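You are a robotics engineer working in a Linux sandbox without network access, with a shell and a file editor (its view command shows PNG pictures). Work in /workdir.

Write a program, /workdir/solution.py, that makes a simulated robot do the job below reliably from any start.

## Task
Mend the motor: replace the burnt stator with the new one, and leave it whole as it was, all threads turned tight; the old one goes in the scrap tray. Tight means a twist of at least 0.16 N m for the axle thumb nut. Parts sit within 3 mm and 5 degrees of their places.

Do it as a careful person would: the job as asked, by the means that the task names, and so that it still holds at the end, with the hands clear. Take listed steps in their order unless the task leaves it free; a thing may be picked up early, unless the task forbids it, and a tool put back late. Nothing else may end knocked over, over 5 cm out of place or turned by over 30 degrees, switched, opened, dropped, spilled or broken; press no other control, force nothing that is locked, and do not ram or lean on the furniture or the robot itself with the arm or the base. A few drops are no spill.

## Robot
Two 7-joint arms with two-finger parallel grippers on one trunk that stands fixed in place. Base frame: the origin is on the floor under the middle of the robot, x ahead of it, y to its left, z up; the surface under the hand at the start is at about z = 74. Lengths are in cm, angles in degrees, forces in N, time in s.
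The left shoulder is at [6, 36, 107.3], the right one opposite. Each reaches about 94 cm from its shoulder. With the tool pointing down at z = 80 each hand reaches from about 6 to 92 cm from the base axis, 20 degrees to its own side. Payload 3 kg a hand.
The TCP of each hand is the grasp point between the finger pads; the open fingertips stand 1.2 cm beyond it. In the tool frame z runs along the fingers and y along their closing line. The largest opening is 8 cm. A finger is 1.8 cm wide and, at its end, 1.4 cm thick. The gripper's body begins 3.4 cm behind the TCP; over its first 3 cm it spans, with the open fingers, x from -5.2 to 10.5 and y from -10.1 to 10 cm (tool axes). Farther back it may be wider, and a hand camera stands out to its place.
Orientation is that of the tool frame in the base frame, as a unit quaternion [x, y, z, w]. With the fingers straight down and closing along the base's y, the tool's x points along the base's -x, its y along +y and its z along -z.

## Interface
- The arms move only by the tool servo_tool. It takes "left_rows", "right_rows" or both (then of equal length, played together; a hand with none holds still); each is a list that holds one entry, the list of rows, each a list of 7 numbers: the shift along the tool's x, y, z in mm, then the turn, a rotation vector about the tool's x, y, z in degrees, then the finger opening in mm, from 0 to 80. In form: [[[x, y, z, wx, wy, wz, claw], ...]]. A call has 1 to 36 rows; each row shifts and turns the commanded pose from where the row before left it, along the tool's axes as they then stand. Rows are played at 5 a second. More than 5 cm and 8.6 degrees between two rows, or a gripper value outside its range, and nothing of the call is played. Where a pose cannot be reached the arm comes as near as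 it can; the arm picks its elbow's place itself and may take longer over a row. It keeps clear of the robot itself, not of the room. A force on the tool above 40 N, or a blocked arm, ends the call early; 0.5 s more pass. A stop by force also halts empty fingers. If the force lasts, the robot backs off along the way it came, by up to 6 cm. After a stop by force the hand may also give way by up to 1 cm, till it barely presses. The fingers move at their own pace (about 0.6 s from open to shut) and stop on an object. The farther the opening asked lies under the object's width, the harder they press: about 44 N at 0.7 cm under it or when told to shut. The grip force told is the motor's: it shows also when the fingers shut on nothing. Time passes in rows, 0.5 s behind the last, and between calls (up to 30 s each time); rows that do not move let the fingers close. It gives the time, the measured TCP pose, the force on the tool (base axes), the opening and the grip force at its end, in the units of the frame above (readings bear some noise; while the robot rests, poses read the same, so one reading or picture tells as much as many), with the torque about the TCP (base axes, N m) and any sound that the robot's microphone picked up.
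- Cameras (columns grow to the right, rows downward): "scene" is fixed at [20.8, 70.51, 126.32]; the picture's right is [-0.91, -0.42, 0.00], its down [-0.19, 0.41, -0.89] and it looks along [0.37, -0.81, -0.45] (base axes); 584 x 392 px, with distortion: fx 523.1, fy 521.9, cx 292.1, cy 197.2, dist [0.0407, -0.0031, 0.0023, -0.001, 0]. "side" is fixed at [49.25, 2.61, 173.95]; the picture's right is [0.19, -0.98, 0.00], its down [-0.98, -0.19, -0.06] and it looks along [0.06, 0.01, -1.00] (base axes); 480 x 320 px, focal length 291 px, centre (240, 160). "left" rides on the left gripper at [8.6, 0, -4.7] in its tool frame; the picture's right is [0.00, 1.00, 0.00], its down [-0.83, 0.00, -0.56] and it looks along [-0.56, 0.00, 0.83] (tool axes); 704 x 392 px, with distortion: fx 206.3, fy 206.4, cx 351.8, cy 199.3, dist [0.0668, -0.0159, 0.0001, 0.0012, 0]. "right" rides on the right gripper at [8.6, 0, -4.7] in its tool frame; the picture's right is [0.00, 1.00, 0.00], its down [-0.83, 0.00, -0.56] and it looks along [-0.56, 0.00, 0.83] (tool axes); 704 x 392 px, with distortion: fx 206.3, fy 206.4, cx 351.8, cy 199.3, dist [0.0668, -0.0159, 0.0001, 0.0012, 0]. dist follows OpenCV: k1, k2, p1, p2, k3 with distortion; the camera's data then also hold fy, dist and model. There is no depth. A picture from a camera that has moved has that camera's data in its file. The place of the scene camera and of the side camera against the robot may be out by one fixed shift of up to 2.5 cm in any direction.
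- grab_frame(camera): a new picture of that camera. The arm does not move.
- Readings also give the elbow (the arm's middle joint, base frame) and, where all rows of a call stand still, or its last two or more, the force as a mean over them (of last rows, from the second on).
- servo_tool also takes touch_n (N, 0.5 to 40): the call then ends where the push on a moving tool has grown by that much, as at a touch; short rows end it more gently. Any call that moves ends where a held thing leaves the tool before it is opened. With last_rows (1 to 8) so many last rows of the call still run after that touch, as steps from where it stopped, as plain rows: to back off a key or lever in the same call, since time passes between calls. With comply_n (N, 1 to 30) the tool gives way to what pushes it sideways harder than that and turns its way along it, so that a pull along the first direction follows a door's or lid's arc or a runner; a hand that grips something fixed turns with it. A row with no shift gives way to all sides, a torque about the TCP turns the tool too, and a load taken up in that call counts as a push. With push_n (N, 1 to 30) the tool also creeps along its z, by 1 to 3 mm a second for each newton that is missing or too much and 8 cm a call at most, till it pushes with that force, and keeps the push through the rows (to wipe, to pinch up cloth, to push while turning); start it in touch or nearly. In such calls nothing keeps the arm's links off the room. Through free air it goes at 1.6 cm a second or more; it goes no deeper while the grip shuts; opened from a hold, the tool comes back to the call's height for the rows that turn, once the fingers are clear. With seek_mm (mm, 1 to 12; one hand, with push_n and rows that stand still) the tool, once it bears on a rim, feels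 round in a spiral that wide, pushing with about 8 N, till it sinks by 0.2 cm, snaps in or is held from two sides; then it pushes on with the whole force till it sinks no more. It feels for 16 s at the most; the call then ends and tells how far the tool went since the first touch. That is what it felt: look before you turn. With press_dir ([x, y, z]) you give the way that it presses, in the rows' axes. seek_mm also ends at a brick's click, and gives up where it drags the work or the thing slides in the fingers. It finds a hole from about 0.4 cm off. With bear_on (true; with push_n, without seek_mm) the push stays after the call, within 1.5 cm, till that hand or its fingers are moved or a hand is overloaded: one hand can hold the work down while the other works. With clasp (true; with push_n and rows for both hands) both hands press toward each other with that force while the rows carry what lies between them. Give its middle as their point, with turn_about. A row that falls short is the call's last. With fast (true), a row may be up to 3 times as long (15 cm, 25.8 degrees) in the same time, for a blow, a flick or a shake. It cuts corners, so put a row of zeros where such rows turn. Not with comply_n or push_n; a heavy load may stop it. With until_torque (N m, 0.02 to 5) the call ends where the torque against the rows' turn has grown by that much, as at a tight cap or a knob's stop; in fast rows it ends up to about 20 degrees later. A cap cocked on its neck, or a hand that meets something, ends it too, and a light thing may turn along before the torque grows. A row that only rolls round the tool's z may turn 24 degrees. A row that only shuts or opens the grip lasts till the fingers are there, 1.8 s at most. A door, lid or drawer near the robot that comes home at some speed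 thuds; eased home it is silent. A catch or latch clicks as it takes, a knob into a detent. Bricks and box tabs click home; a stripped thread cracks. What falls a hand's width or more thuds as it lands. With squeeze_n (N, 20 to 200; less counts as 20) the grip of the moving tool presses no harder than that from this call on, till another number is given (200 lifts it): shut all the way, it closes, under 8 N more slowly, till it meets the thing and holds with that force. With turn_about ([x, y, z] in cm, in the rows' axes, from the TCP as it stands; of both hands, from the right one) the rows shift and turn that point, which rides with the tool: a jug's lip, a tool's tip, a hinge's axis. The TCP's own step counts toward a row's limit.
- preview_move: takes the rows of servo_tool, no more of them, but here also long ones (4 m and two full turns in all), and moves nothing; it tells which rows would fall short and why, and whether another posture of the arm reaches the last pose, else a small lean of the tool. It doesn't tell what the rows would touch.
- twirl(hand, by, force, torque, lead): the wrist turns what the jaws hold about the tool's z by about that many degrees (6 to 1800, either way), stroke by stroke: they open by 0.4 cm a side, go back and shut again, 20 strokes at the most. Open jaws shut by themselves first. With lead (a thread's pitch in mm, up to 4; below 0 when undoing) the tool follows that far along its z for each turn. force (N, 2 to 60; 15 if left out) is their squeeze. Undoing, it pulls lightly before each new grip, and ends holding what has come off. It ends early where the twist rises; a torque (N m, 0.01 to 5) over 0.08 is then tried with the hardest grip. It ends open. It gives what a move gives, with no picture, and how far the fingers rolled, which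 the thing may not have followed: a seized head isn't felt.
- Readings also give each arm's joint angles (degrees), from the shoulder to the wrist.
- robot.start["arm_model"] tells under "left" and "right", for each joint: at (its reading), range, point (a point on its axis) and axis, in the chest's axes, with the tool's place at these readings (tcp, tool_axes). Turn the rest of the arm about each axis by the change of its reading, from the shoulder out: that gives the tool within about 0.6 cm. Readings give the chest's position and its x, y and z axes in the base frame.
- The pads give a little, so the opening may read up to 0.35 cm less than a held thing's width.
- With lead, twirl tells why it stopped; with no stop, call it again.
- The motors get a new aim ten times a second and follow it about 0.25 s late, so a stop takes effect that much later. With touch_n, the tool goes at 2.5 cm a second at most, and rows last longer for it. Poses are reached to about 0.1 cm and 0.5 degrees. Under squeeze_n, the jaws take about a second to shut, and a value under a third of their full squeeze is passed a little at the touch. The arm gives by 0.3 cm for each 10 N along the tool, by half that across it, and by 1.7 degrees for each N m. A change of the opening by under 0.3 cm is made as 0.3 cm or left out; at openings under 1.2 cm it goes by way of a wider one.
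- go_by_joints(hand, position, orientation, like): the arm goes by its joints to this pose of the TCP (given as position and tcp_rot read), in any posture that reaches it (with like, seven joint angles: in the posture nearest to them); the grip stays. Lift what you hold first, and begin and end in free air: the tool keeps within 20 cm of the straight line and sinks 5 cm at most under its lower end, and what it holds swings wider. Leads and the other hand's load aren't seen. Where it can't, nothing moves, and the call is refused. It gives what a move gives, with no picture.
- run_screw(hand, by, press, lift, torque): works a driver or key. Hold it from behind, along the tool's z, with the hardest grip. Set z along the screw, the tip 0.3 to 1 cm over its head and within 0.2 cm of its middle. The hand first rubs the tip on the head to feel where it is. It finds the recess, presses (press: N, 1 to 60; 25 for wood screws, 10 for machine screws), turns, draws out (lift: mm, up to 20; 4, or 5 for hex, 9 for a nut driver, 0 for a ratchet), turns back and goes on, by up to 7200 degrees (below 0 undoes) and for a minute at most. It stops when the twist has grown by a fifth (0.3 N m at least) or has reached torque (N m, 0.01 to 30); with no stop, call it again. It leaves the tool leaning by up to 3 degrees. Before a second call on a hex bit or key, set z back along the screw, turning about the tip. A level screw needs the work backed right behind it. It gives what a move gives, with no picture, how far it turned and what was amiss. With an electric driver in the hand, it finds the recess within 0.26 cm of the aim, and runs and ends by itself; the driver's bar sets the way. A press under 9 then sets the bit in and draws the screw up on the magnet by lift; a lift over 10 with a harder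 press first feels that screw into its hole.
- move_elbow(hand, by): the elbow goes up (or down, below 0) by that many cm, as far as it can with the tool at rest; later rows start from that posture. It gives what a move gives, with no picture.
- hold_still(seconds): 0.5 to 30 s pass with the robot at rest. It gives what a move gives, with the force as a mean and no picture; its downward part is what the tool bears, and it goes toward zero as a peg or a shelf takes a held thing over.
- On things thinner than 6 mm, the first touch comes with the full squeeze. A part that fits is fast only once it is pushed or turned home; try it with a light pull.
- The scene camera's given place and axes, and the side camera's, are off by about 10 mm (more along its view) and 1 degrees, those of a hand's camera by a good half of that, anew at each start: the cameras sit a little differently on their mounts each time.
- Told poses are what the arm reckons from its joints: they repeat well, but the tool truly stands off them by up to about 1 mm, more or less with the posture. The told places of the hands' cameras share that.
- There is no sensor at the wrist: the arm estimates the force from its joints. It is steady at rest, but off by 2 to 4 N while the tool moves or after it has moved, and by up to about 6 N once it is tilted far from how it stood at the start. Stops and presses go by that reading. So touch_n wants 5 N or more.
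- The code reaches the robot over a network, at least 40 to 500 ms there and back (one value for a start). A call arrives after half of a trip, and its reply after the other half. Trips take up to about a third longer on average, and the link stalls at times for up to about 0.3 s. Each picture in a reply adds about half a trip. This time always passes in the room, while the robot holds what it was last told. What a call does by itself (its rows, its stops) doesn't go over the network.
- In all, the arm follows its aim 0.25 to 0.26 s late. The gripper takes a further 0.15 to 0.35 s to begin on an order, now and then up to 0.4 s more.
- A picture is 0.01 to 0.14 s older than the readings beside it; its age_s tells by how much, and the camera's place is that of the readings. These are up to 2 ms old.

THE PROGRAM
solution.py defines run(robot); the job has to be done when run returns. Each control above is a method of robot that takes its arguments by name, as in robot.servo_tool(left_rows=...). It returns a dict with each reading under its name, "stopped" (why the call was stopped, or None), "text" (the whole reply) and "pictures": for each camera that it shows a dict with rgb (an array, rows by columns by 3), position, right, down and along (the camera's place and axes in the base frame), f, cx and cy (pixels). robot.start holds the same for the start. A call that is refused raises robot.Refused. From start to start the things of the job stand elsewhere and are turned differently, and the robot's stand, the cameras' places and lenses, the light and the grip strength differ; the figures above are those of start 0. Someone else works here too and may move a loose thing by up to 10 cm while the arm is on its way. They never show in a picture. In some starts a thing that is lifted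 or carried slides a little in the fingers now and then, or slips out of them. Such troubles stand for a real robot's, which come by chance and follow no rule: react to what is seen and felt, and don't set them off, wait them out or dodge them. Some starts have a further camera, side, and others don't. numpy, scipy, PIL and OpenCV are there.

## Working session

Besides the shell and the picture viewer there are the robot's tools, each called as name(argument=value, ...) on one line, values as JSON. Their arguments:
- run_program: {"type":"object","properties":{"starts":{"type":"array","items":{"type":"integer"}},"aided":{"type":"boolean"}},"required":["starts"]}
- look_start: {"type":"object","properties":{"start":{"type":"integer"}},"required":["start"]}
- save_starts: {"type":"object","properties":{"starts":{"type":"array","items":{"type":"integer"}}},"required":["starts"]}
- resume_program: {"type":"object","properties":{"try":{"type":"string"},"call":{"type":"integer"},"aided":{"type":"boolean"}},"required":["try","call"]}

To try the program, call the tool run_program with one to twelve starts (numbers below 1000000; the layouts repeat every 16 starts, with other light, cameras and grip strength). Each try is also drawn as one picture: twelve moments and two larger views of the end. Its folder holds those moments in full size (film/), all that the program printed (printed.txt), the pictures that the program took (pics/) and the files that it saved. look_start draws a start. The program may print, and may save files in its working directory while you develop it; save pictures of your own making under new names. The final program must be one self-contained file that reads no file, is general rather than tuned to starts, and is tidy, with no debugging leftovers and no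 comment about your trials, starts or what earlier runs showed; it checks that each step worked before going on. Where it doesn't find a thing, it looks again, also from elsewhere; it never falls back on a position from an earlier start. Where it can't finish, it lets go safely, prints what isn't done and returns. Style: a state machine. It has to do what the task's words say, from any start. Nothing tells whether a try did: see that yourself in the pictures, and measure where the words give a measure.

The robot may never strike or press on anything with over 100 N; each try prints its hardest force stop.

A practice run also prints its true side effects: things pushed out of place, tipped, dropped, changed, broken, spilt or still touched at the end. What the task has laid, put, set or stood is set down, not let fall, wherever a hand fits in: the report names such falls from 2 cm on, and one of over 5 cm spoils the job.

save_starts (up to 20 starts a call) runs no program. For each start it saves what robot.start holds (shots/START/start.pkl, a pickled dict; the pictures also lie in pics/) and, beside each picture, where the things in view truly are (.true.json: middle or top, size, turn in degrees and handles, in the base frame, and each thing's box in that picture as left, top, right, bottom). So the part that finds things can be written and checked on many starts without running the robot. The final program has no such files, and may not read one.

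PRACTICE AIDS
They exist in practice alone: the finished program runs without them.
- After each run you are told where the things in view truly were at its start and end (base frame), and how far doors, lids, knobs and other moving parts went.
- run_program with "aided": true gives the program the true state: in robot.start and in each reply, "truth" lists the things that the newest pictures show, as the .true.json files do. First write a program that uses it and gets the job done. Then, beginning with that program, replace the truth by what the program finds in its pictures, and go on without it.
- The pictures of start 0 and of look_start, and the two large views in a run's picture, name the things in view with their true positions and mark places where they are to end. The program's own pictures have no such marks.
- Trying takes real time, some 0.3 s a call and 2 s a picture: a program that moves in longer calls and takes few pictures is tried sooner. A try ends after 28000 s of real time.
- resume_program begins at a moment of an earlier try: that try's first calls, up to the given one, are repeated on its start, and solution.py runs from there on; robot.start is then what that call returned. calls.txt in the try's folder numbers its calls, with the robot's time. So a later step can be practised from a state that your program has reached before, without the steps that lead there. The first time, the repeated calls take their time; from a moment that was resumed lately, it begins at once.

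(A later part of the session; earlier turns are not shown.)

```bash
cd /workdir; cat src/c_vision.py
```

```text
# ---------------------------------------------------------------- vision

MOUNT_SPREAD = (0.7, 0.7, 0.7, 0.6, 0.6, 0.6)
FIXED = (0, 0, 0, 0, 0, 0)
SLIDING = (1, 1, 0, 0, 0, 0)
SLIDING_TURNING = (1, 1, 0, 0, 0, 5)
FLOATING = (1, 1, 0.5, 0, 0, 0)
TUMBLING = (1, 1, 0.5, 10, 10, 0)
ON_AXLE = (0.03, 0.03, 0.5, 0, 0, 0)


class View:
    """A picture of a hand's camera. The mount holds how that camera sits off its told place."""

    def __init__(self, picture, mount, fingers):
        rgb = picture["rgb"].astype(np.float32)
        patch = rgb[20:235:4, 120:584:4].reshape(-1, 3)
        patch = patch[patch.max(axis=1) <= max(245, np.percentile(patch.max(axis=1), 20))]
        level = patch.sum(axis=1)
        self.image = rgb / np.median(patch[level >= np.median(level)], axis=0)
        self.glare = rgb.max(axis=2) > 248
        u, _, v = np.linalg.svd(np.array([picture["right"], picture["down"], picture["along"]], float).T)
        self.told = Frame(picture["position"], u @ v)
        self.focal = np.array([picture["f"], picture.get("fy", picture["f"])])
        self.centre = np.array([picture["cx"], picture["cy"]]) - 0.5
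        self.distortion = np.array(picture.get("dist", np.zeros(5)), float)
        self.mount = mount
        self.fingers = fingers

    @property
    def camera(self):
        return self.told @ Frame(self.mount[:3], turned(self.mount[3:]))

    def project(self, points):
        """Pixels of points; those outside the field of view land far off the picture."""
        local = self.camera.inward(points)
        x, y = (local[..., k] / np.maximum(local[..., 2], 1e-3) for k in (0, 1))
        r2 = np.minimum(x * x + y * y, 4.0)
        k1, k2, p1, p2, k3 = self.distortion
        gain = 1 + r2 * (k1 + r2 * (k2 + r2 * k3))
        bent = np.stack([x * gain + 2 * p1 * x * y + p2 * (r2 + 2 * x * x),
                         y * gain + 2 * p2 * x * y + p1 * (r2 + 2 * y * y)], axis=-1)
        return np.clip(bent * self.focal + self.centre, -5000, 5000)

    @cached_property
    def colours(self):
        """How much each pixel shows each colour (0 to 1), with the table top taken as white."""
        r, g, b = cv2.split(cv2.GaussianBlur(self.image, (0, 0), 0.6) + 0.04)
        red, blue, light = np.log(r / g), np.log(b / g), (r + g + b) / 3 - 0.04
        cold = blue - red
        return {
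            "blue": ramp(cold, 0.18, 0.3) * ramp(blue, 0.08, 0.16),
            "red": ramp(red, 0.2, 0.4) * ramp(blue, -0.35, -0.15),
            "teal": ramp(red, -0.08, -0.2) * ramp(blue, 0.18, 0.08),
            "copper": ramp(red, 0.25, 0.45) * ramp(blue, -0.1, -0.3),
            "yellow": ramp(red, 0.42, 0.3) * ramp(blue, -0.15, -0.33),
            "steel": ramp(cold, 0.05, 0.12) * ramp(cold, 0.38, 0.28) * ramp(light, 0.15, 0.3),
            "black": ramp(light, 0.28, 0.14),
            "ink": ramp(light, 0.48, 0.3),
            "table": np.maximum(ramp(np.hypot(red, blue), 0.11, 0.07) * ramp(light, 0.25, 0.4), self.glare),
            "light": light,
        }

    def clear_of(self, bodies):
        """Which pixels show neither the fingers nor one of these convex bodies."""
        clear = np.ones(self.glare.shape, np.float32)
        for points in (*self.fingers, *bodies):
            points = points[self.camera.inward(points)[:, 2] > 1]
            if len(points) > 2:
                cv2.fillConvexPoly(clear, cv2.convexHull(self.project(points).astype(np.int32)), 0)
        return clear

    def sample(self, colour, points):
        return pick(self.colours[colour], np.atleast_2d(self.project(points)))

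    def find_edges(self, points, tangents, changes, radius):
        """The strongest edge across each point of an outline: its pixel, its normal, its weight."""
        pixels = self.project(points)
        along = self.project(points + 0.01 * tangents) - pixels
        along /= np.maximum(np.linalg.norm(along, axis=1, keepdims=True), 1e-9)
        normals = np.c_[-along[:, 1], along[:, 0]]
        scale = max(1.0, radius / 5)
        image = self.image if scale == 1 else cv2.GaussianBlur(self.image, (0, 0), 0.7 * scale)
        steps = np.arange(-radius / scale - 1, radius / scale + 1.01, 0.25) * scale
        line = pixels[:, None] + steps[:, None] * normals[:, None]
        profile = sum(pick(image, line + k * along[:, None], cv2.INTER_CUBIC) for k in (-1, 0, 1)) / 3
        slope, steps = profile[:, 6:] - profile[:, :-6], steps[3:-3]
        strength = np.where(changes.any(axis=1)[:, None], (slope * changes[:, None]).sum(axis=2),
                            np.linalg.norm(slope, axis=2) / np.sqrt(3))
        best = np.clip((strength * (1 - 0.3 * (steps / radius) ** 2)).argmax(axis=1), 1, len(steps) - 2)
        before, peak, after = (strength[np.arange(len(best)), best + k] for k in (-1, 0, 1))
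        summit = np.clip((before - after) / np.minimum(before - 2 * peak + after, -1e-9), -4, 4) / 8
        offset = steps[best] + summit * scale
        inside = ((pixels > 4) & (pixels < np.array(self.glare.shape[::-1]) - 5)).all(axis=1)
        weight = ramp(peak, 0.015, 0.1) * (np.abs(offset) < radius) * inside
        return pixels + offset[:, None] * normals, normals, weight, inside


def pick(image, pixels, method=cv2.INTER_LINEAR):
    pixels = pixels.astype(np.float32)
    grid = pixels.reshape(len(pixels), -1, 2)
    values = cv2.remap(image.astype(np.float32, copy=False), grid, None, method)
    return values.reshape(pixels.shape[:-1] + image.shape[2:])


def match(views, marks, frame):
    return np.mean([sum(weight * view.sample(colour, frame.outward(points)).mean()
                        for colour, weight, points in marks) for view in views])


def search(views, marks, middle, reach, step, yaws=(0.0,), hidden=(), count=1):
    """The places on a level grid round `middle` where the marks match best: (score, frame)."""
    cells = round(reach / step)
    rim = int(max(np.hypot(*points[:, :2].T).max() for _, _, points in marks) / step) + 2
    axis = np.arange(-cells - rim, cells + rim + 1) * step
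    grid = np.stack(np.meshgrid(axis, axis, [0.0], indexing="ij"), axis=-1)[:, :, 0] + middle
    masks = [view.clear_of(hidden) for view in views]
    rise = step if step > 0.4 else 0.05

    @lru_cache(None)
    def pixels(level):
        return [view.project(grid + (0, 0, level * rise)) for view in views]

    @lru_cache(None)
    def layer(colour, level):
        seen = sum(pick(mask, at) for mask, at in zip(masks, pixels(level)))
        shown = sum(pick(view.colours[colour] * mask, at) for view, mask, at in zip(views, masks, pixels(level)))
        return shown / np.maximum(seen, (len(views) + 1) / 2)

    size = 2 * cells + 1
    best, best_yaw = np.full((size, size), -1.0), np.zeros((size, size))
    for yaw in yaws:
        score = np.zeros((size, size), np.float32)
        for colour, weight, points in marks:
            for i, j, level in np.round(Frame.at(0, 0, 0, yaw).outward(points) / (step, step, rise)).astype(int):
                score += weight / len(points) * layer(colour, level)[rim + i:rim + i + size, rim + j:rim + j + size]
        best_yaw[score > best] = yaw
        best = np.maximum(best, score)
    found = []
    for _ in range(count):
        i, j = np.unravel_index(best.argmax(), best.shape)
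        found.append((best[i, j], Frame.at(*grid[rim + i, rim + j], best_yaw[i, j])))
        cv2.circle(best, (int(j), int(i)), max(2, rim // 2), -1.0, -1)
    return found


def fit(views, outline, frame, spread, radii, mount_spread=FIXED):
    """Move a frame, and the mount that the views share, till the outline lies on the pictures' edges.

    The spreads tell how far each may be out, in shift and turn. Gives the frame and the share of
    the outline that has found its edge.
    """
    spreads = np.array([*spread, *mount_spread], float)
    free, mount = spreads > 0, views[0].mount
    moved = np.zeros(6)

    def misses(view, points, pixels, normals):
        return ((view.project(points) - pixels) * normals).sum(axis=1)

    for radius in radii:
        found = []
        for view in views:
            edges = outline(frame.inward(view.camera.origin))
            local, tangents = (np.vstack([edge[k] for edge in edges]) for k in (0, 1))
            changes = np.vstack([np.tile(edge[2], (len(edge[0]), 1)) for edge in edges])
            found.append((view, local, *view.find_edges(
                frame.outward(local), tangents @ frame.axes.T, changes, radius)))
        for _ in range(3 if free.any() else 0):
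            stiffness = np.diag((0.25 * radius / spreads[free]) ** 2)
            pull = stiffness @ np.r_[moved, mount][free]
            for view, local, pixels, normals, weight, _ in found:
                points, camera = frame.outward(local), view.camera
                miss = misses(view, points, pixels, normals)
                slope = np.stack([misses(view, points + 1e-3 * e, pixels, normals) - miss for e in np.eye(3)], 1) * 1e3
                rows = np.c_[slope, np.radians(np.cross(points - frame.origin, slope)), -slope @ camera.axes,
                             -np.radians(np.cross(points - camera.origin, slope)) @ camera.axes][:, free]
                weight = weight / (1 + (miss / (0.2 * radius)) ** 2)
                stiffness = stiffness + rows.T @ (rows * weight[:, None])
                pull = pull + rows.T @ (weight * miss)
            change = np.zeros(12)
            change[free] = -np.linalg.solve(stiffness, pull)
            frame = Frame(frame.origin + change[:3], turned(change[3:6]) @ frame.axes)
            moved += change[:6]
            mount += change[6:]
    hits = sum(((np.abs(misses(view, frame.outward(local), pixels, normals)) < 0.9) & (weight > 0.1)).sum()
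               for view, local, pixels, normals, weight, _ in found)
    return frame, hits / max(20, sum(inside.sum() for *_, inside in found))


def round_profile(view, colour, frame, radii, height):
    """A colour, degree by degree round a frame's axis."""
    return np.mean([view.sample(colour, frame.outward(arc(r, height, 360, -0.5, 359.5)[0])) for r in radii], axis=0)


def phase(profile, count):
    """The angle of the first of `count` evenly spaced peaks."""
    return np.degrees(np.angle(profile @ np.exp(1j * count * np.radians(np.arange(360))))) / count


def with_turn(view, part, frame):
    """The frame turned onto the bell's spokes, or onto the stator's marked tooth; None without a mark."""
    turn = 0.0
    if part.period == 60:
        turn = phase(round_profile(view, "red", frame, (1.5, 1.7, 1.9, 2.1), 1.9), 6)
    elif part.period == 360:
        radii = (1.4, 1.55, 1.7, 1.85, 2.0)
        yellow = round_profile(view, "yellow", frame, radii, 1.42)
        yellow = np.mean([np.roll(yellow, k) for k in range(-3, 4)], axis=0)
        if yellow.max() < 0.35:
            return None
        mark = yellow.argmax()
        tooth = phase(-np.minimum(round_profile(view, "light", frame, radii, 1.3), 0.5), 12) + 15
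        turn = mark + wrap(tooth - mark, 30)
    return frame @ Frame.at(0, 0, 0, turn)
```

```bash
cd /workdir; cat src/d_arm.py src/e_scene.py
```

```text
# ---------------------------------------------------------------- the arms

DOWN = Frame((0, 0, 0), np.diag([-1.0, 1.0, -1.0]))
UP = np.array([0, 0, 1.0, 0, 0])
FINGERTIP = 1.27
WRIST_BACK, WRIST_SIDE, ARM_LENGTH = 20.7, 8.8, 71.9
REST, KEEP_OFF = (31.0, 0.0, 0.5), 27.0     # where a hand waits, from its shoulder; how far the other one stays
# Boxes in the tool frame, as (x, y, z) spans; a finger's y counts from the face of its pad.
FINGER = (((-0.9, 0.9), (0.0, 1.45), (-0.9, FINGERTIP)), ((-0.9, 0.9), (0.3, 2.0), (-1.6, -0.9)),
          ((-0.9, 0.9), (0.8, 2.7), (-3.4, -1.6)))
HAND = (((-2.0, 2.0), (-9.7, 9.7), (-5.8, -3.35)), ((-3.0, 3.0), (-10.2, 10.2), (-10.0, -5.8)),
        ((-5.2, -2.5), (-1.9, 1.9), (-9.0, -4.4)), ((8.2, 10.3), (-1.6, 1.6), (-5.8, -4.8)),
        ((6.8, 11.2), (-1.6, 1.6), (-9.0, -5.8)), ((-4.4, 4.4), (-10.0, 10.0), (-15.0, -11.0)))


def tool_frame(pose):
    return Frame.at(*pose) @ DOWN


def placing(held, place, yaw):
    """The pose of a hand that holds its part level at a place."""
    up = held.axes[:, 2]
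    lean = np.degrees(np.arctan2(up[0], -up[2]))
    return np.array([*(place - tool_frame((0, 0, 0, yaw, lean)).outward(held.origin)), yaw, lean])


def skin(boxes):
    """Points all over the faces of boxes."""
    points = []
    for spans in boxes:
        axes = [np.linspace(low, high, int(np.ceil((high - low) / 0.8)) + 1) for low, high in spans]
        grid = np.stack(np.meshgrid(*axes, indexing="ij"), axis=-1).reshape(-1, 3)
        points.append(grid[(np.isclose(grid, grid.min(axis=0)) | np.isclose(grid, grid.max(axis=0))).any(axis=1)])
    return np.vstack(points)


FINGER_SKIN, HAND_SKIN = skin(FINGER), skin(HAND)


def finger_skins(opening):
    return [(FINGER_SKIN + (0, opening / 2, 0)) * (1, side, 1) for side in (1, -1)]


class Arm:
    """One arm with its hand and camera. It keeps track of the pose that the rows have commanded."""

    def __init__(self, robot, side):
        self.robot, self.side = robot, side
        self.outwards = 1 if side == "left" else -1
        self.reading = robot.start
        model = robot.start["arm_model"][side]
        self.shoulder = np.add(robot.start["chest position"], model["point"][1])
        self.rest = np.array([*(self.shoulder + REST), 0, 0])
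        self.roll_range = model["range"][6]
        self.roll_sense = np.sign(model["axis"][6][2])
        self.aim = self.tool
        self.pose = np.array([*self.aim.origin, (self.aim @ DOWN).yaw, 0.0])
        self.roll_zero = self.read("joint angles")[6] - self.roll_sense * (self.pose[3] - self.bearing(self.pose))
        self.opening = min(self.gap, 8.0)
        self.mount = np.zeros(6)
        self.calibrated = False
        self.held = None        # the frame of the part in the hand, in the tool frame

    def read(self, name):
        return self.reading[f"{self.side}_{name}"]

    @property
    def tool(self):
        return Frame(self.read("position"), Rotation.from_quat(self.read("tcp_rot")).as_matrix())

    @property
    def gap(self):
        return self.read("finger_gap")

    def bearing(self, place):
        return np.degrees(np.arctan2(place[1] - self.shoulder[1], place[0] - self.shoulder[0]))

    def roll_at(self, pose):
        return self.roll_zero + self.roll_sense * (pose[3] - self.bearing(pose))

    def stretch(self, pose):
        """How far the wrist is from the shoulder at a pose."""
        tool = tool_frame(pose)
        along = tool.axes[:, 2]
        out = tool.origin - WRIST_BACK * along - self.shoulder
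        across = out - (out @ along) * along
        return np.linalg.norm(out - WRIST_SIDE * across / np.linalg.norm(across))

    def reaches(self, pose, margin=1.0):
        low, high = self.roll_range
        return (25 < self.stretch(pose) < ARM_LENGTH - margin and low + 12 < self.roll_at(pose) < high - 12
                and apart(pose, self.rest[:2] * (1, -1)) > KEEP_OFF)

    def within_reach(self, pose):
        """The pose, drawn in toward the shoulder as far as needed."""
        pose = np.array(pose, float)
        while self.stretch(pose) > ARM_LENGTH - 0.3:
            pose[:2] += 0.005 * (self.shoulder[:2] - pose[:2])
        return pose

    def look(self):
        picture = self.robot.grab_frame(camera=self.side)["pictures"][self.side]
        return View(picture, self.mount, [self.tool.outward(points) for points in finger_skins(self.gap)])

    def rows_through(self, poses):
        rows = []
        for pose in poses:
            step = self.aim.inverse() @ tool_frame(pose)
            shift = np.round(step.origin * 10, 1)
            turn = np.round(Rotation.from_matrix(step.axes).as_rotvec(degrees=True), 1)
            if abs(turn[2]) > 8.2:
                turn[:2] = 0
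            self.aim = self.aim @ Frame(shift / 10, turned(turn))
            self.pose = np.array(pose, float)
            rows.append([*shift.tolist(), *turn.tolist(), 10.0 * self.opening])
        return rows

    def rows_to(self, pose, step=3.5):
        change = np.asarray(pose, float) - self.pose
        count = int(max(np.linalg.norm(change[:3]) / step, np.linalg.norm(change[3:]) / 7.5) + 0.999) or 1
        return self.rows_through([self.pose + change * k / count for k in range(1, count + 1)])

    def rows_round(self, pivot, turn, rise=0.0):
        """Rows that roll the upright hand about a vertical line."""
        count = int(np.ceil(abs(turn) / 22.5)) or 1
        start, arm = self.pose, self.pose[:2] - pivot[:2]
        return self.rows_through([
            (*(pivot[:2] + turned((0, 0, turn * share))[:2, :2] @ arm), start[2] + rise * share,
             start[3] + turn * share, 0.0) for share in np.arange(1, count + 1) / count])

    def rows_grip(self, opening):
        self.opening = float(np.clip(opening, 0, 8))
        return self.rows_rest(1)

    def rows_rest(self, count):
        return [[0.0] * 6 + [10.0 * self.opening]] * count

    def send(self, rows, bearing=False, **options):
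        """Play rows; False if they were stopped. `bearing`: the hand ends in touch with something fixed."""
        for first in range(0, len(rows), 36):
            self.reading = self.robot.servo_tool(**{f"{self.side}_rows": [rows[first:first + 36]]}, **options)
            if self.reading["stopped"]:
                self.take_reading_as_aim()
                if "left the tool" in self.reading["stopped"]:
                    raise Lost("it slipped from the fingers")
                return False
        if not bearing:
            error = self.aim.inverse() @ self.tool
            if np.linalg.norm(error.origin) > 0.6:
                self.take_reading_as_aim()
                raise Trouble("the arm fell short of its pose")
            self.aim = self.aim @ Frame(error.origin / 2, turned(Rotation.from_matrix(error.axes).as_rotvec(True) / 2))
        return True

    def take_reading_as_aim(self):
        self.aim = self.tool
        yaw, lean, _ = Rotation.from_matrix((self.aim @ DOWN).axes).as_euler("ZYX", degrees=True)
        about = self.bearing(self.aim.origin) + self.roll_sense * (self.read("joint angles")[6] - self.roll_zero)
        self.pose = np.array([*self.aim.origin, about + wrap(yaw - about), lean])

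    def move(self, pose, step=3.5):
        if not self.send(self.rows_to(pose, step) + self.rows_rest(1)):
            raise Trouble("the hand met something on its way")

    def settle(self, pose):
        """Go to a pose as exactly as the arm can."""
        for _ in range(4):
            self.move(pose, 1.0)
            if apart(self.tool.origin, pose) < 0.035:
                return

    def feel(self, pose, force, step=0.4, bearing=False):
        """Go slowly to a pose; False if the hand is held up twice on the way."""
        return any(self.send(self.rows_to(pose, step), bearing, touch_n=force) for _ in range(2))

    def grip(self, opening, bearing=False):
        self.send(self.rows_grip(opening), bearing)

    def press(self, force, **options):
        """Push along the fingers with a force. A stop by touch ends it, since that leaves the hand barely pressing."""
        if self.send(self.rows_rest(8), bearing=True, push_n=force, **options):
            self.take_reading_as_aim()
            self.send(self.rows_to(self.pose - UP, 0.1), bearing=True, touch_n=5)

    def tuck_elbow(self):
        """Raise an elbow that has drifted sideways, where walls may be."""
        elbow = np.array(self.read("elbow"))
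        if apart(elbow, self.shoulder) * abs(np.sin(np.radians(self.bearing(elbow) - self.bearing(self.pose)))) > 14:
            self.reading = self.robot.move_elbow(hand=self.side, by=10)
            self.take_reading_as_aim()


# ---------------------------------------------------------------- the bench

class Solid:
    """A block, given by its middle and half sizes; with `rounding`, its upright edges are rounded."""

    def __init__(self, frame, middle, half, rounding=0.0):
        self.frame = frame @ Frame.at(*middle)
        self.half, self.rounding = np.array(half, float), rounding
        self.top = self.frame.origin[2] + np.abs(self.frame.axes[2]) @ self.half

    @classmethod
    def cylinder(cls, frame, radius, low, high):
        return cls(frame, (0, 0, (low + high) / 2), (radius, radius, (high - low) / 2), radius)

    def distance(self, points):
        over = np.abs(self.frame.inward(points)) - self.half
        flat = over[:, :2] + self.rounding
        side = np.hypot(*np.maximum(flat, 0).T) + np.minimum(flat.max(axis=1), 0) - self.rounding
        return np.hypot(np.maximum(side, 0), np.maximum(over[:, 2], 0)) + np.minimum(np.maximum(side, over[:, 2]), 0)


class Bench:
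    """Where the things on the table are, and how much room they leave."""

    def __init__(self):
        self.stand = self.tray = self.leaflet = None
        self.parts = make_parts()
        self.overviews = []
        self.clutter = []       # solids that were felt but not seen

    @property
    def table(self):
        return self.stand.origin[2]

    def on_axle(self, height, yaw=0.0):
        return Frame.at(*self.stand.origin[:2], self.table + height, yaw)

    def is_on_axle(self, part):
        return part.frame is not None and apart(part.frame.origin, self.stand.origin) < 0.5

    def stack(self):
        """The parts on the axle, from the bottom up."""
        return sorted(filter(self.is_on_axle, self.parts), key=lambda part: part.frame.origin[2] + part.height)

    def is_seated(self, part):
        turn = wrap(part.frame.yaw - self.stand.yaw - part.home) if part.period == 360 else 0.0
        return self.is_on_axle(part) and abs(part.frame.origin[2] - self.table - part.seat) < 0.2 and abs(turn) < 4

    def in_tray(self, place, margin=0.0):
        return (np.abs(self.tray.inward(place)[:2]) < np.array(TRAY[:2]) - margin).all()

    def floor(self, place):
        """The height of the level surface under a place."""
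        if (np.abs(self.stand.inward(place)[:2]) < PLATE[:2]).all():
            return self.table + PLATE[2]
        return self.table + (TRAY_FLOOR if self.in_tray(place) else 0.0)

    def hidden(self):
        """The leaflet, whose pictures must not be taken for parts."""
        if self.leaflet is None:
            return []
        face = list(product(np.linspace(-LEAFLET_HALF, LEAFLET_HALF, 22), np.linspace(0.8, LEAFLET_LENGTH, 16)))
        return [self.leaflet.outward(on_leaflet(face))]

    def backdrop(self):
        """The leaflet's board: the only thing that stands as high as a hand at the axle."""
        if self.leaflet is None:
            return []
        board = self.leaflet @ Frame.at(0, 0, 0, 0, 90 - LEAFLET_SLOPE)
        return [Solid(board, (6, 0, LEAFLET_LENGTH / 2), (6.2, LEAFLET_HALF + 0.3, LEAFLET_LENGTH / 2))]

    def solids(self, but=None):
        stand, (x, y, z), wall = self.stand, TRAY, TRAY_WALL / 2
        solids = [Solid(stand, (0, 0, PLATE[2] / 2), (*PLATE[:2], PLATE[2] / 2)),
                  Solid(stand, (0, 1.6, 2.0), (1.3, 7.8, 2.0)),
                  *(Solid(stand, (0, place, CLAMP[2] / 2), (*CLAMP[:2], CLAMP[2] / 2)) for place in CLAMP_PLACES),
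                  Solid.cylinder(stand, 2.5, 3.6, 4.8), Solid.cylinder(stand, 0.9, 4.8, 6.0),
                  Solid.cylinder(stand, 0.45, 6.0, AXLE_TOP)]
        for side in (1, -1):
            solids += [Solid(self.tray, (side * (x - wall), 0, z / 2), (wall, y, z / 2)),
                       Solid(self.tray, (0, side * (y - wall), z / 2), (x, wall, z / 2))]
        solids += [Solid.cylinder(part.frame, part.radius, 0, part.height)
                   for part in self.parts if part is not but and part.frame is not None]
        return solids + self.backdrop() + self.clutter

    def room(self, solids, pose, opening, load=np.zeros((0, 3))):
        """How far the hand and its load keep from the solids, up to 3 cm. Floors under the fingers do not count."""
        tool = tool_frame(pose)
        body = tool.outward(HAND_SKIN)
        points = np.vstack([body, tool.outward(np.vstack([*finger_skins(opening), load]))])
        lowest = points[len(body):, 2].min()
        room = min(3.0, body[:, 2].min() - self.table)
        for solid in solids:
            near = points if solid.top > lowest - 0.02 or lowest > self.table + 3.5 else body
            near = near[near[:, 2] < solid.top + room]
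            if len(near):
                room = min(room, solid.distance(near).min())
        return room

    def roomiest(self, options, solids):
        """The cheapest of (cost, pose, opening, ...) once a lack of room is priced in; None if all are too tight."""
        best, lowest = None, np.inf
        for option in sorted(options, key=lambda option: option[0]):
            cost, pose, opening = option[:3]
            if cost >= lowest:
                break
            for rise in (0, 1.5, 3, 4.5, 6.5, 9):
                room = self.room(solids, pose + rise * UP, opening)
                cost = max(cost, option[0] + 3 / min(room, 1.2) - 2.5) if room > 0.12 else np.inf
                if cost >= lowest:
                    break
            else:
                best, lowest = option[1:], cost
        return best

    def is_bare_table(self, places, radius):
        """For each place, whether the overviews show nothing but table top round it."""
        points = places[:, None] + np.vstack([ring(radius, 0), ring(radius / 2, 0, 8)])
        shown = [pick(view.colours["table"] * view.clear_of(self.hidden()), view.project(points))
                 for view in self.overviews]
        return (np.max(shown, axis=0) > 0.5).mean(axis=1) > 0.9

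    def confirm(self, part, views, guess, spread):
        """Lay a part's outline on the pictures near a guess: (how sure, its frame), or (0, None)."""
        frame, share = fit(views, part.outline, guess, spread, (7, 4, 2.5, 1.5))
        colour = match(views, part.marks, frame)
        frame = with_turn(views[0], part, frame) if (share > 0.4 or spread is FIXED) and colour > 0.45 else None
        return (0.0, None) if frame is None else (share + colour, frame)

    def spot(self, part, views, middle, reach):
        """The frame of a part that lies flat, or sits on the axle, within reach of a place; else None."""
        yaw = self.stand.yaw + part.home if part.frame is None else part.frame.yaw
        guesses = []
        for floor in self.table + np.array([0.0, TRAY_FLOOR, PLATE[2]]):
            for score, frame in search(views, part.marks, np.array([*middle[:2], floor]), reach, 0.2, (yaw,),
                                       self.hidden(), 3):
                if score > 0.35 and abs(self.floor(frame.origin) - floor) < 0.05:
                    guesses.append((frame, SLIDING))
        if apart(middle, self.stand.origin) < reach:
            frames = [self.on_axle(part.seat + rise, yaw) for rise in np.arange(0, part.play + 0.05, 0.1)]
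            best = max(frames, key=lambda frame: match(views, part.marks, frame))
            guesses.append((best, ON_AXLE if part.play else FIXED))
        results = [self.confirm(part, views, *guess) for guess in guesses]
        return max(results, key=lambda result: result[0], default=(0.0, None))[1]

    def spot_tray(self, views, middle, reach):
        """Look for the tray near a place, and keep its frame if it is there."""
        (score, guess), = search(views, TRAY_MARKS, np.array([*middle[:2], self.table]), reach, 0.5,
                                 range(-90, 90, 5), self.hidden())
        frame, share = fit(views, tray_outline, guess, SLIDING_TURNING, (10, 6, 3))
        if score > 0.4:
            self.tray = frame if share > 0.3 else guess
        return score > 0.4
```

```bash
cd /workdir; cat src/f_job.py
```

```text
# ---------------------------------------------------------------- the job

HOVER = 4.2             # a hand waits this far over a grasp or a set-down: above all loose things
CLEARANCE = 1.3         # room kept on the way from place to place
LEANS = (0, 7, -7, 12, -12, 16, -16, 20, -20, 24, -24, 30, -30)
SLACKS = ((1.0, 0.0), (0.6, 1.5), (0.35, 4.0))      # gap beside each open finger, and its cost
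SURVEYS = ((48, 20), (58, 16), (38, 24), (50, 32))
LOOKOUTS = ((-5, 0, 0), (8, 0, 0), (-16, 0, 0), (0, -18, 0), (0, 18, 0), (0, 0, 90), (0, 0, -90),
            (-16, -22, 0), (-16, 22, 0), (10, -25, 0), (10, 25, 0), (-26, 0, 0))
NUT_SHUT, NUT_OPEN = 2.0, 3.7
NUT_REST = 8.62         # height at which the nut rests on the start of the thread
NUT_TWIST = 0.16        # N m
NUT_FLAT = 0.0104       # m: the lever with which the nut's corners prise the fingers apart
MOST_TURNS = 11
MOST_STEPS, MOST_SETBACKS = 150, 14


class Job:
    """The state machine. Each state does one step, checks it, and returns the next state."""

    def __init__(self, robot):
        self.robot = robot
        self.arms = [Arm(robot, side) for side in ("left", "right")]
        self.bench = Bench()
        self.burnt, *self.rebuilt = self.bench.parts
        self.nut = self.rebuilt[-1]
        self.main = None        # the arm that works at the axle
        self.arm = None         # the arm that is out over the table
        self.part = None        # the part being dealt with
        self.last_seen = None   # where to begin looking for it
        self.tight = False

    def work(self):
        state, setbacks = self.survey, 0
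        for _ in range(MOST_STEPS):
            try:
                state = state()
            except (Trouble, self.robot.Refused) as trouble:
                print(f"Setback in '{state.__name__}' ({self.part.name if self.part else 'stand'}): {trouble}")
                setbacks += 1
                state = self.recover if self.main else self.survey
            if state is None:
                return
            if setbacks > MOST_SETBACKS:
                break
        self.give_up()

    # ------------------------------------------------------------ states

    def survey(self):
        """Find the leaflet, the stand and the tray roughly, from high up."""
        bench, middle = self.bench, np.array([72.0, 0.0, TABLE_ABOUT])
        for x, y in SURVEYS:
            for arm in self.arms:
                arm.move((x, y * arm.outwards, TABLE_ABOUT + 34, 0, 0))
            bench.overviews = views = [arm.look() for arm in self.arms]
            (score, leaflet), = search(views, LEAFLET_MARKS, middle, 50, 0.5, range(-60, 61, 3))
            bench.leaflet = leaflet if score > 0.36 else bench.leaflet
            (score, stand), = search(views, MOTOR_MARKS, middle, 50, 0.5, range(-90, 90, 4), bench.hidden())
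            bench.stand = stand if score > 0.35 else bench.stand
            (score, tray), = search(views, TRAY_MARKS, middle, 50, 0.5, range(-90, 90, 5), bench.hidden())
            bench.tray = tray if score > 0.43 else bench.tray
            if None not in (bench.leaflet, bench.stand, bench.tray):
                break
        if None in (bench.stand, bench.tray):
            raise Trouble("the stand or the tray is not to be seen")
        return self.measure

    def measure(self):
        """Measure the stand by sight and touch, with the arm that is nearer to it."""
        bench = self.bench
        arm = min(self.arms, key=lambda arm: apart(arm.shoulder, bench.stand.origin))
        self.switch_to(arm)
        views = self.calibrate(SLIDING_TURNING)
        views.append(self.look_from(bench.stand.origin, 12.5, 0))
        above = np.array([*bench.stand.origin, 0, 0]) + (self.nut.seat + self.nut.height + FINGERTIP) * UP
        arm.grip(0)
        touched = not arm.feel(above - 1.5 * UP, 5, 0.1)
        rise = arm.tool.origin[2] - above[2]
        arm.send(arm.rows_to(arm.pose + 2 * UP) + arm.rows_grip(8))
        if not touched:
            raise Trouble("the nut is not where it was seen")
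        bench.stand.origin[2] += rise
        bench.stand, share = fit(views, motor_outline, bench.stand, SLIDING_TURNING, (5, 3, 2, 1.5), MOUNT_SPREAD)
        if share < 0.55:
            raise Trouble("the stand's outline does not fit the pictures")
        if bench.leaflet is not None:
            (_, bench.leaflet), = search(views[:2], LEAFLET_MARKS, np.array([*bench.leaflet.origin[:2], bench.table]),
                                         3, 0.2, bench.leaflet.yaw + np.arange(-7, 8))
        bench.spot_tray(views[:2], bench.tray.origin, 4)
        for part in (self.burnt, *self.rebuilt[1:]):
            part.frame = bench.on_axle(part.seat, bench.stand.yaw + part.home)
        self.main, self.last_seen = arm, bench.stand.origin
        return self.choose

    def choose(self):
        """Decide from where the parts are what comes next."""
        bench, stack = self.bench, self.bench.stack()
        missing = [part for part in bench.parts if part.frame is None]
        if missing:
            self.part = missing[0]
            return self.find
        if stack != self.rebuilt[:len(stack)] or not all(bench.is_seated(p) or p is self.nut for p in stack):
            self.part = stack[-1]
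            return self.unscrew if self.part is self.nut else self.pick
        if not bench.in_tray(self.burnt.frame.origin, self.burnt.radius):
            self.part = self.burnt
            return self.pick
        if len(stack) < len(self.rebuilt):
            self.part = self.rebuilt[len(stack)]
            return self.pick
        self.part = self.nut
        return self.inspect if self.tight else self.screw_down

    def find(self):
        """Look for the part from one place after another."""
        bench, part = self.bench, self.part
        for focus, (x, y, yaw) in product((self.last_seen, bench.stand.origin), LOOKOUTS):
            place = np.clip(focus + (x, y, 0), bench.stand.origin - 30, bench.stand.origin + 30)
            pose = (*place[:2], bench.table + 16, yaw, 0)
            arms = [arm for arm in self.arms if arm.reaches(arm.within_reach(pose), 0)]
            if not arms:
                continue
            self.use(min(arms, key=lambda arm: apart(arm.within_reach(pose), pose) + 12 * (arm is not self.arm)))
            view = self.look_from(place, 16, yaw)
            part.frame = bench.spot(part, [view], self.arm.pose, 22)
            if part.frame is not None:
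                return self.choose
        raise Trouble("it is not to be found")

    def unscrew(self):
        """Turn the nut stroke by stroke till it follows a light pull."""
        arm, nut = self.use(self.main), self.nut
        self.tight = False
        low, high = self.stroke()
        self.go_round_nut(low)
        for _ in range(int(MOST_TURNS * 360 / (high - low))):
            self.turn_nut(high - low)
            if not self.nut_is_threaded():
                return self.lift()
            arm.send(arm.rows_grip(NUT_OPEN) + arm.rows_round(nut.frame.origin, low - high))
        raise Trouble("it does not come off")

    def pick(self):
        """Take a part from the axle or from where it lies."""
        bench, part = self.bench, self.part
        pose, opening, arm = self.plan_grasp()
        self.use(arm)
        self.travel(pose + HOVER * UP, opening)
        if not bench.is_on_axle(part):
            planned = part.frame
            self.last_seen = planned.origin
            part.frame = bench.spot(part, [arm.look()], planned.origin, 13)
            if part.frame is None:
                return self.choose
            shift, turn = part.frame.origin - planned.origin, wrap(part.frame.yaw - planned.yaw, part.period)
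            if np.linalg.norm(shift) > 0.35 or abs(turn) > 6:
                return self.choose
            pose = pose + (*shift, turn, 0)
            arm.move(pose + HOVER * UP)
        if not arm.feel(pose, 8):
            raise Trouble("the fingers met something on the way down")
        arm.settle(pose)
        if not bench.is_on_axle(part):
            _, frame = bench.confirm(part, [arm.look()], part.frame, SLIDING)
            if frame is None or apart(frame.origin, part.frame.origin) > 0.4:
                raise Trouble("it no longer lies between the fingers")
        arm.grip(part.width - 0.8, bearing=True)
        self.check_grip()
        return self.lift()

    def carry(self):
        """Decide where the part in the hand goes."""
        if self.destination(self.arm, self.arm.held) is None:
            return self.park
        return self.scrap if self.part is self.burnt else self.fit_on

    def park(self):
        """Lay the part on a free piece of the table."""
        pose, opening = self.plan_parking()
        self.travel(pose + HOVER * UP)
        self.set_down(pose, opening)
        self.part.frame = self.bench.spot(self.part, [self.arm.look()], self.last_seen, 13)
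        return self.choose

    def scrap(self):
        """Lay the burnt stator in the tray."""
        arm, bench = self.arm, self.bench
        pose, opening = self.destination(arm, arm.held)
        self.travel(pose + HOVER * UP)
        planned = bench.tray
        self.find_tray(arm.look())
        if apart(bench.tray.origin, planned.origin) > 0.5 or abs(wrap(bench.tray.yaw - planned.yaw, 180)) > 8:
            return self.carry
        self.travel(pose + HOVER * UP)
        self.set_down(pose, opening)
        self.check_scrap()
        return self.choose

    def fit_on(self):
        """Put the part over the axle and feel it down to its seat."""
        arm, bench, part = self.arm, self.bench, self.part
        pose, opening = self.destination(arm, arm.held)
        self.travel(pose + (AXLE_TOP + CLEARANCE + 0.1 - part.seat) * UP)
        view = arm.look()
        if not self.measure_load(view) or self.destination(arm, arm.held) is None:
            return self.park
        stand, share = fit([view], stand_outline, bench.stand, SLIDING, (3, 2, 1.5))
        if share < 0.3 or apart(stand.origin, bench.stand.origin) > 0.3:
            stand = bench.stand
        turn = wrap(stand.yaw + part.home - (arm.aim @ arm.held).yaw) if part.period == 360 else 0.0
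        rest = NUT_REST if part is self.nut else part.seat
        for tweak in (0, 2.5, -2.5):
            seated = placing(arm.held, stand.origin + (0, 0, rest), pose[3] + turn + tweak)
            arm.settle(seated + (part.seat + part.entry + 0.3 - rest) * UP)
            arm.feel(seated - 0.1 * UP, 6, 0.15, bearing=True)
            if arm.tool.origin[2] - seated[2] > 0.2:
                arm.press(8, seek_mm=4)
            self.check_grip()
            if arm.tool.origin[2] - seated[2] < 0.2:
                break
        else:
            raise Trouble("it does not go over the axle")
        if part is self.nut:
            return self.start_thread
        if part.push:
            arm.press(part.push)
        self.let_go(opening)
        part.frame = bench.spot(part, [arm.look()], bench.stand.origin, 1)
        return self.choose

    def start_thread(self):
        """Give the nut, which rests on the axle's tip, its first turn."""
        arm, nut = self.arm, self.nut
        nut.frame = self.bench.on_axle(NUT_REST, (arm.tool @ arm.held).yaw)
        self.turn_nut(self.turn_range()[0] - arm.pose[3], press=0.12)
        if not self.nut_is_threaded():
            raise Trouble("its thread does not take")
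        arm.held = None
        arm.grip(NUT_OPEN, bearing=True)
        return self.choose

    def screw_down(self):
        """Run the nut down stroke by stroke, till it bears a measured twist."""
        arm, bench, nut = self.use(self.main), self.bench, self.nut
        turns = 0
        while not self.tight:
            if turns > MOST_TURNS:
                raise Trouble("it does not get tight")
            low, high = self.stroke()
            self.go_round_nut(high)
            free = self.turn_nut(low - high, press=0.08, until_torque=2.5 * NUT_TWIST)
            arm.grip(NUT_OPEN, bearing=True)
            turns += max(high - arm.pose[3], 45) / 360
            if not free or nut.frame.origin[2] < bench.table + nut.seat + 0.01:
                self.tight = self.nut_resists()
        self.let_go(NUT_OPEN)
        nut.frame = bench.spot(nut, [arm.look()], bench.stand.origin, 1)
        if nut.frame is None:
            raise Trouble("it is not to be seen on the axle")
        return self.choose if bench.is_seated(nut) else self.unscrew

    def inspect(self):
        """Look the work over once more, and take the hands away."""
        self.use(self.main)
        self.part = self.burnt
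        self.check_scrap()
        if self.burnt.frame is None or not self.bench.in_tray(self.burnt.frame.origin, self.burnt.radius):
            return self.choose
        self.switch_to(None)
        print("The motor is mended: new stator in, nut tight, burnt stator in the tray.")
        return None

    def recover(self):
        """Get the hand clear after a setback, and find out what became of the part."""
        arm, part = self.arm, self.part
        if arm.held is not None and not self.is_gripping():
            self.last_seen, arm.held = arm.tool.origin, None
        elif part.frame is not None:
            self.last_seen = part.frame.origin
        part.frame = None
        self.tight &= part is not self.nut
        if arm.held is None and arm.gap > arm.opening + 0.15:
            arm.grip(arm.gap + 1.2, bearing=True)
        rise = np.clip(self.bench.table + 12 - arm.pose[2], 0, None if self.near_axle() else HOVER)
        arm.move(arm.pose + rise * UP, 0.7)
        return self.choose if arm.held is None else self.park

    def give_up(self):
        """Lay down what is held, take the hands away, and say what is left to do."""
        steps = (self.recover, self.park, lambda: self.switch_to(None)) if self.main else ()
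        for step in steps:
            try:
                if step != self.park or self.arm.held is not None:
                    step()
            except (Trouble, self.robot.Refused) as trouble:
                print(f"Could not tidy up: {trouble}")
        stack = self.bench.stack() if self.main else []
        left = [f"{part.name} not fitted" for part in self.rebuilt if part not in stack or self.burnt in stack]
        if self.burnt.frame is None or not self.bench.in_tray(self.burnt.frame.origin):
            left.append("burnt stator not in the tray")
        print("NOT DONE:", ", ".join(left + ["nut not tight"] * (not self.tight)) or "last check failed")

    # ------------------------------------------------------------ moving about

    def switch_to(self, arm):
        """Make way for an arm by drawing the other one back; with None, draw both back."""
        for other in self.arms:
            if other is not arm and apart(other.pose, other.rest) > 1:
                self.arm = other
                self.travel(other.rest)
        self.arm = arm or self.arm

< truncated lines 314-324 >
...     return np.zeros((0, 3)) if self.arm.held is None else self.arm.held.outward(self.part.skin())

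    def cleared(self, pose, opening, room):
        """A pose, raised till the hand and its load have that much room."""
        pose, solids = np.array(pose, float), self.bench.solids()
        while pose[2] < self.bench.table + 34 and self.bench.room(
                solids, self.arm.within_reach(pose), opening, self.load()) < room:
            pose[2] += 0.7
        return pose

    def travel(self, goal, opening=None):
        """Go to a pose over whatever stands between. A load is carried low."""
        arm = self.arm
        opening = arm.opening if opening is None else opening
        arm.tuck_elbow()
        start, change, laden = arm.pose, goal - arm.pose, arm.held is not None
        count = int(max(np.hypot(*change[:2]) / (2 if laden else 3), np.hypot(*change[3:]) / 7) + 0.9)
        if count:
            way = start + change * np.linspace(0, 1, count + 1)[:, None]
            way[:, 2] = (min if laden else max)(start[2], goal[2])
            heights = np.array([self.cleared(pose, max(opening, arm.gap), CLEARANCE)[2] for pose in way])
            heights[[0, -1]] = np.maximum(heights[[0, -1]], (start[2], goal[2]))
            heights = np.minimum(np.maximum.accumulate(heights), np.maximum.accumulate(heights[::-1])[::-1])
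            steps = np.abs(np.subtract.outer(np.arange(count + 1), np.arange(count + 1)))
            way[:, 2] = (heights - 1.5 * np.maximum(steps - 1, 0)).max(axis=1)
            way = [arm.within_reach(pose) for pose in way]
            if way[0][2] > start[2] + 0.1:
                arm.move(way[0], 2.5)
            arm.opening = opening
            if not arm.send([row for pose in way[1:] for row in arm.rows_to(pose, 4)] + arm.rows_rest(1)):
                raise Trouble("the hand met something on its way")
        arm.opening = opening
        if np.abs(goal - arm.pose).max() > 0.01 or not laden and abs(arm.gap - opening) > 0.3:
            arm.move(goal, 2.0)
        if laden:
            self.check_grip()

    def look_from(self, place, height, yaw):
        pose = self.cleared((*place[:2], self.bench.table + height, yaw, 0), 8, 1.9)
        self.travel(self.arm.within_reach(pose), 8 if self.arm.held is None else None)
        return self.arm.look()

    def calibrate(self, spread):
        """Fit the camera's mount, and as far as `spread` allows the stand, to views from three sides."""
        arm, bench = self.arm, self.bench
        views = [bench.overviews[self.arms.index(arm)], self.look_from(bench.stand.origin, 24, 0)]
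        if any(spread):
            (_, bench.stand), = search(views[1:], MOTOR_MARKS, bench.stand.origin, 5, 0.5,
                                       bench.stand.yaw + np.arange(-12, 13, 3))
        bench.stand, _ = fit(views, plate_outline, bench.stand, spread, (12, 8, 5), MOUNT_SPREAD)
        views += [self.look_from(bench.stand.origin, 14.5, yaw * arm.outwards) for yaw in (65, -90)]
        bench.stand, _ = fit(views, plate_outline, bench.stand, spread, (30, 20, 12, 8, 5), MOUNT_SPREAD)
        if any(spread):
            bench.stand = max((bench.stand, bench.stand @ Frame.at(0, 0, 0, 180)),
                              key=lambda stand: fit(views, stand_outline, stand, FIXED, (2.5,))[1])
        bench.stand, share = fit(views, stand_outline, bench.stand, spread, (4, 3, 2), MOUNT_SPREAD)
        if share < 0.5:
            arm.mount[:] = 0
            raise Trouble("the stand's outline does not fit the pictures")
        arm.calibrated = True
        return views

    # ------------------------------------------------------------ planning

    def is_next(self, part):
        stack = [other for other in self.bench.stack() if other is not part]
        return stack + [part] == self.rebuilt[:len(stack) + 1]

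    def destination(self, arm, held):
        """The pose and opening at which an arm can leave the part where it belongs now; else None."""
        bench, part = self.bench, self.part
        if part is self.burnt:
            spots = [(np.hypot(x, y), bench.tray.outward((x, y, TRAY_FLOOR)))
                     for x, y in product((0, -1.5, 1.5), (0, -2.2, 2.2))]
            return self.plan_set_down(arm, held, spots, bench.tray.yaw + np.arange(-360, 360, 15))
        if arm is not self.main or not self.is_next(part):
            return None
        seat = bench.on_axle(part.seat, bench.stand.yaw + part.home)
        home = (seat @ held.inverse() @ DOWN).yaw
        yaws = self.turn_range()[1:] if part is self.nut else home + np.arange(-360, 361, part.period)
        poses = [placing(held, seat.origin, yaw) for yaw in yaws]
        return bench.roomiest([((abs(pose[3]) + 2 * abs(wrap(pose[3] - home))) / 60, pose, part.width + 1.6)
                               for pose in poses if abs(pose[4]) < 3 and arm.reaches(pose, 0.2)], bench.backdrop())

    def plan_set_down(self, arm, held, spots, yaws):
        options = []
        for (cost, place), yaw in product(spots, yaws):
            pose = placing(held, place, yaw)
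            if arm.reaches(pose):
                options += [(cost + abs(yaw) / 60 + extra, pose, self.part.width + 2 * slack) for slack, extra in SLACKS]
        return self.bench.roomiest(options, self.bench.solids(but=self.part))

    def plan_parking(self):
        """A pose and opening for laying the part down near by, with room round it, for the arm that needs it next."""
        arm, bench, part = self.arm, self.bench, self.part
        taker = self.main
        if part is self.burnt:
            taker = min(self.arms, key=lambda arm: apart(arm.shoulder, bench.tray.origin))
        places = bench.stand.origin + [(x, y, 0) for x in range(-32, 13, 2) for y in range(-32, 33, 2)]
        ways = np.linspace((*arm.pose[:2], bench.table), places, 10) + (0, 0, 0.5)
        gaps = np.min([solid.distance(ways.reshape(-1, 3)) for solid in bench.solids(but=part)], axis=0)
        gaps = gaps.reshape(10, -1) - part.radius
        over_things, gaps = (gaps < 1.5).mean(axis=0), gaps[-1]
        costs = (np.hypot(*(places[:, :2] - arm.pose[:2]).T) * (0.25 + 0.5 * over_things)
                 + np.maximum(7 - gaps, 0) * 1.5 + 8 * ~bench.is_bare_table(places, part.radius + 6.5))
        usable = (gaps > 2.5) & bench.is_bare_table(places, part.radius + 2.5)
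        spots = [(cost, place) for cost, place in zip(costs[usable], places[usable])
                 if not bench.in_tray(place) and all(a.reaches((*place, 0, 0), 3) for a in (arm, taker))]
        plan = self.plan_set_down(arm, arm.held, sorted(spots, key=lambda spot: spot[0])[:25], range(-180, 181, 30))
        if plan is None:
            raise Trouble("there is no free place for it")
        return plan

    def plan_grasp(self):
        """The pose, opening and arm that take the part with most room, and if they can straight to its place."""
        bench, part = self.bench, self.part
        on_axle, (x, y, z) = bench.is_on_axle(part), part.frame.origin
        options = []
        for arm in self.arms:
            direct = {}
            for lean, yaw in product((0,) if on_axle else LEANS, part.flat_yaws()):
                tip = FINGERTIP * np.cos(np.radians(lean)) + 0.9 * np.sin(np.radians(abs(lean)))
                pose = np.array([x, y, z + max(part.grip, tip + 0.13), yaw, lean])
                if not arm.reaches(pose, 0.2 if on_axle and arm is self.main else 1.0):
                    continue
                key = yaw if part.period == 360 else None
                if lean == 0 and key not in direct:
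                    direct[key] = self.destination(arm, tool_frame(pose).inverse() @ part.frame)
                onward = direct[key] if lean == 0 else None
                cost = abs(lean) / 4 + abs(yaw) / 60 + 2 * (arm is not self.main)
                cost += 7 if onward is None else abs(onward[0][3]) / 60
                options += [(cost + extra, pose, part.width + 2 * slack, arm) for slack, extra in SLACKS]
                if part.height > 1.2 and not on_axle:
                    options += [(cost + extra + 9, pose + 0.65 * UP, part.width + 2 * slack, arm)
                                for slack, extra in SLACKS]
        plan = bench.roomiest(options, bench.backdrop() if on_axle else bench.solids(but=part))
        if plan is None:
            raise Trouble("no hand has room to take it")
        return plan

    # ------------------------------------------------------------ handling

    def is_gripping(self):
        return self.part.width - 0.35 < self.arm.gap < 2 * self.part.radius + 0.2 and self.arm.gap > self.arm.opening + 0.2

    def check_grip(self):
        if not self.is_gripping():
            raise Trouble("it is not between the fingers")

    def lift(self):
        """Raise the part that the fingers have shut on, till it is clear of the axle or of the loose things."""
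        arm, part = self.arm, self.part
        rise = HOVER
        if self.bench.is_on_axle(part):
            rise = self.bench.table + AXLE_TOP + CLEARANCE + 0.2 - part.frame.origin[2]
        arm.held, part.frame = arm.tool.inverse() @ part.frame, None
        arm.held.origin[1] = 0
        arm.move(arm.pose + rise * UP, 0.6)
        self.check_grip()
        return self.carry

    def measure_load(self, view):
        """Find how the part sits in the fingers; False if it does not sit square."""
        arm = self.arm
        guess = arm.tool @ arm.held
        _, frame = self.bench.confirm(self.part, [view], guess, FLOATING)
        if frame is not None and abs(frame.origin[2] - guess.origin[2]) < 0.15:
            _, frame = self.bench.confirm(self.part, [view], guess, SLIDING)
        if frame is not None:
            arm.held = Frame(arm.tool.inward(frame.origin), arm.tool.axes.T @ frame.axes)
        return frame is not None

    def set_down(self, pose, opening):
        arm = self.arm
        if arm.feel(pose + 1.1 * UP, 6):
            arm.feel(pose - 0.6 * UP, 5, 0.14, bearing=True)
        self.check_grip()
        if arm.tool.origin[2] > pose[2] + 1.4:
            self.bench.clutter.append(Solid.cylinder(Frame.at(*pose[:2], self.bench.table), 3, 0, 2.5))
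            raise Trouble("something lies under it")
        self.let_go(opening)

    def let_go(self, opening):
        """Open the fingers and rise from the part."""
        arm = self.arm
        if arm.held is not None:
            self.part.frame = Frame.at(*arm.tool.outward(arm.held.origin), (arm.tool @ arm.held).yaw)
        self.last_seen, arm.held = self.part.frame.origin, None
        arm.grip(opening, bearing=True)
        arm.send(arm.rows_to(arm.pose + 1.5 * UP, 0.5) + arm.rows_to(arm.pose + (HOVER - 1.5) * UP, 1.4)
                 + arm.rows_rest(1))

    def find_tray(self, view):
        """Measure the tray again, since it is loose and may have been moved."""
        bench = self.bench
        if bench.spot_tray([view], bench.tray.origin, 12):
            return
        for x, y, yaw in LOOKOUTS[:5]:
            if bench.spot_tray([self.look_from(bench.tray.origin + (x, y, 0), 20, yaw)], bench.tray.origin, 25):
                return
        raise Trouble("the tray is not to be seen")

    def check_scrap(self):
        view = self.look_from(self.bench.tray.origin + (4, 0, 0), 14, 0)
        self.find_tray(view)
        self.last_seen = self.bench.tray.origin
        self.burnt.frame = self.bench.spot(self.burnt, [view], self.last_seen, 13)

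    # ------------------------------------------------------------ the nut

    def turn_range(self):
        """The lowest and highest yaw between which the main hand turns freely over the axle."""
        bench, arm = self.bench, self.main
        place = bench.on_axle(self.nut.seat + self.nut.grip).origin
        ends = []
        for step in (-5, 5):
            yaw = middle = round(arm.bearing(place) / 2)
            while abs(yaw - middle) < 110 and arm.reaches((*place, yaw + step, 0), 0) and bench.room(
                    bench.backdrop(), (*place, yaw + step, 0), NUT_OPEN) > 1.5:
                yaw += step
            ends.append(yaw)
        return ends

    def stroke(self):
        """The lowest and highest yaw of a stroke, both with the fingers on the nut's flats."""
        low, high = self.turn_range()
        yaws = [yaw for yaw in self.nut.flat_yaws() if low <= yaw <= high]
        if len(yaws) < 2:
            raise Trouble("the hand has no room to turn")
        return yaws[0], yaws[-1]

    def go_round_nut(self, yaw):
        """Bring the open fingers round the nut on the axle, at a yaw."""
        arm, nut = self.arm, self.nut
        pose = np.array([*nut.frame.origin, yaw, 0]) + (nut.grip - 0.05) * UP
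        if np.linalg.norm(arm.pose[:3] - pose[:3]) < 0.6:
            arm.send(arm.rows_round(nut.frame.origin, yaw - arm.pose[3]) + arm.rows_to(pose))
            return
        self.travel(pose + 2.5 * UP, NUT_OPEN)
        if not arm.feel(pose, 8):
            raise Trouble("the fingers met something on the way down")
        arm.settle(pose)

    def turn_nut(self, turn, press=0.0, **options):
        """Shut the fingers and turn the nut along its thread; False if the turn was stopped."""
        arm, nut = self.arm, self.nut
        before = arm.pose[3]
        rows = arm.rows_grip(NUT_SHUT) + arm.rows_to(arm.pose - press * UP)
        done = arm.send(rows + arm.rows_round(nut.frame.origin, turn, PITCH * turn / 360), True, **options)
        self.check_grip()
        turn = arm.pose[3] - before
        height = max(nut.seat, nut.frame.origin[2] - self.bench.table + PITCH * turn / 360)
        nut.frame = self.bench.on_axle(height, nut.frame.yaw + turn)
        return done

    def nut_is_threaded(self):
        """Whether the nut holds against a light pull."""
        arm = self.arm
        before = arm.tool.origin[2]
        arm.send(arm.rows_to(arm.pose + 0.35 * UP), bearing=True)
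        threaded = arm.tool.origin[2] - before < 0.15
        arm.send(arm.rows_to(arm.pose - 0.35 * UP), bearing=True)
        return threaded

    def nut_resists(self):
        """Turn the nut on in small steps; whether it bears the twist that it needs.

        The wrist's torque is only an estimate, so the fingers have to tell the same: their
        squeeze gives the twist at which the nut stays behind and prises them apart.
        """
        arm = self.arm
        self.go_round_nut(self.stroke()[1])
        idle, at_wrist, narrowest, twist = arm.read("moment")[2], 0.0, np.inf, 0.0
        for step in (0, *[7.5] * 8):
            self.turn_nut(-step)
            at_wrist = max(at_wrist, arm.read("moment")[2] - idle)
            narrowest = min(narrowest, arm.gap)
            if arm.gap > narrowest + 0.07:
                twist = min(at_wrist, arm.read("grasp_force") * NUT_FLAT)
            if twist > 1.25 * NUT_TWIST:
                break
        arm.grip(NUT_OPEN, bearing=True)
        return twist > 1.25 * NUT_TWIST


def run(robot):
    Job(robot).work()
```

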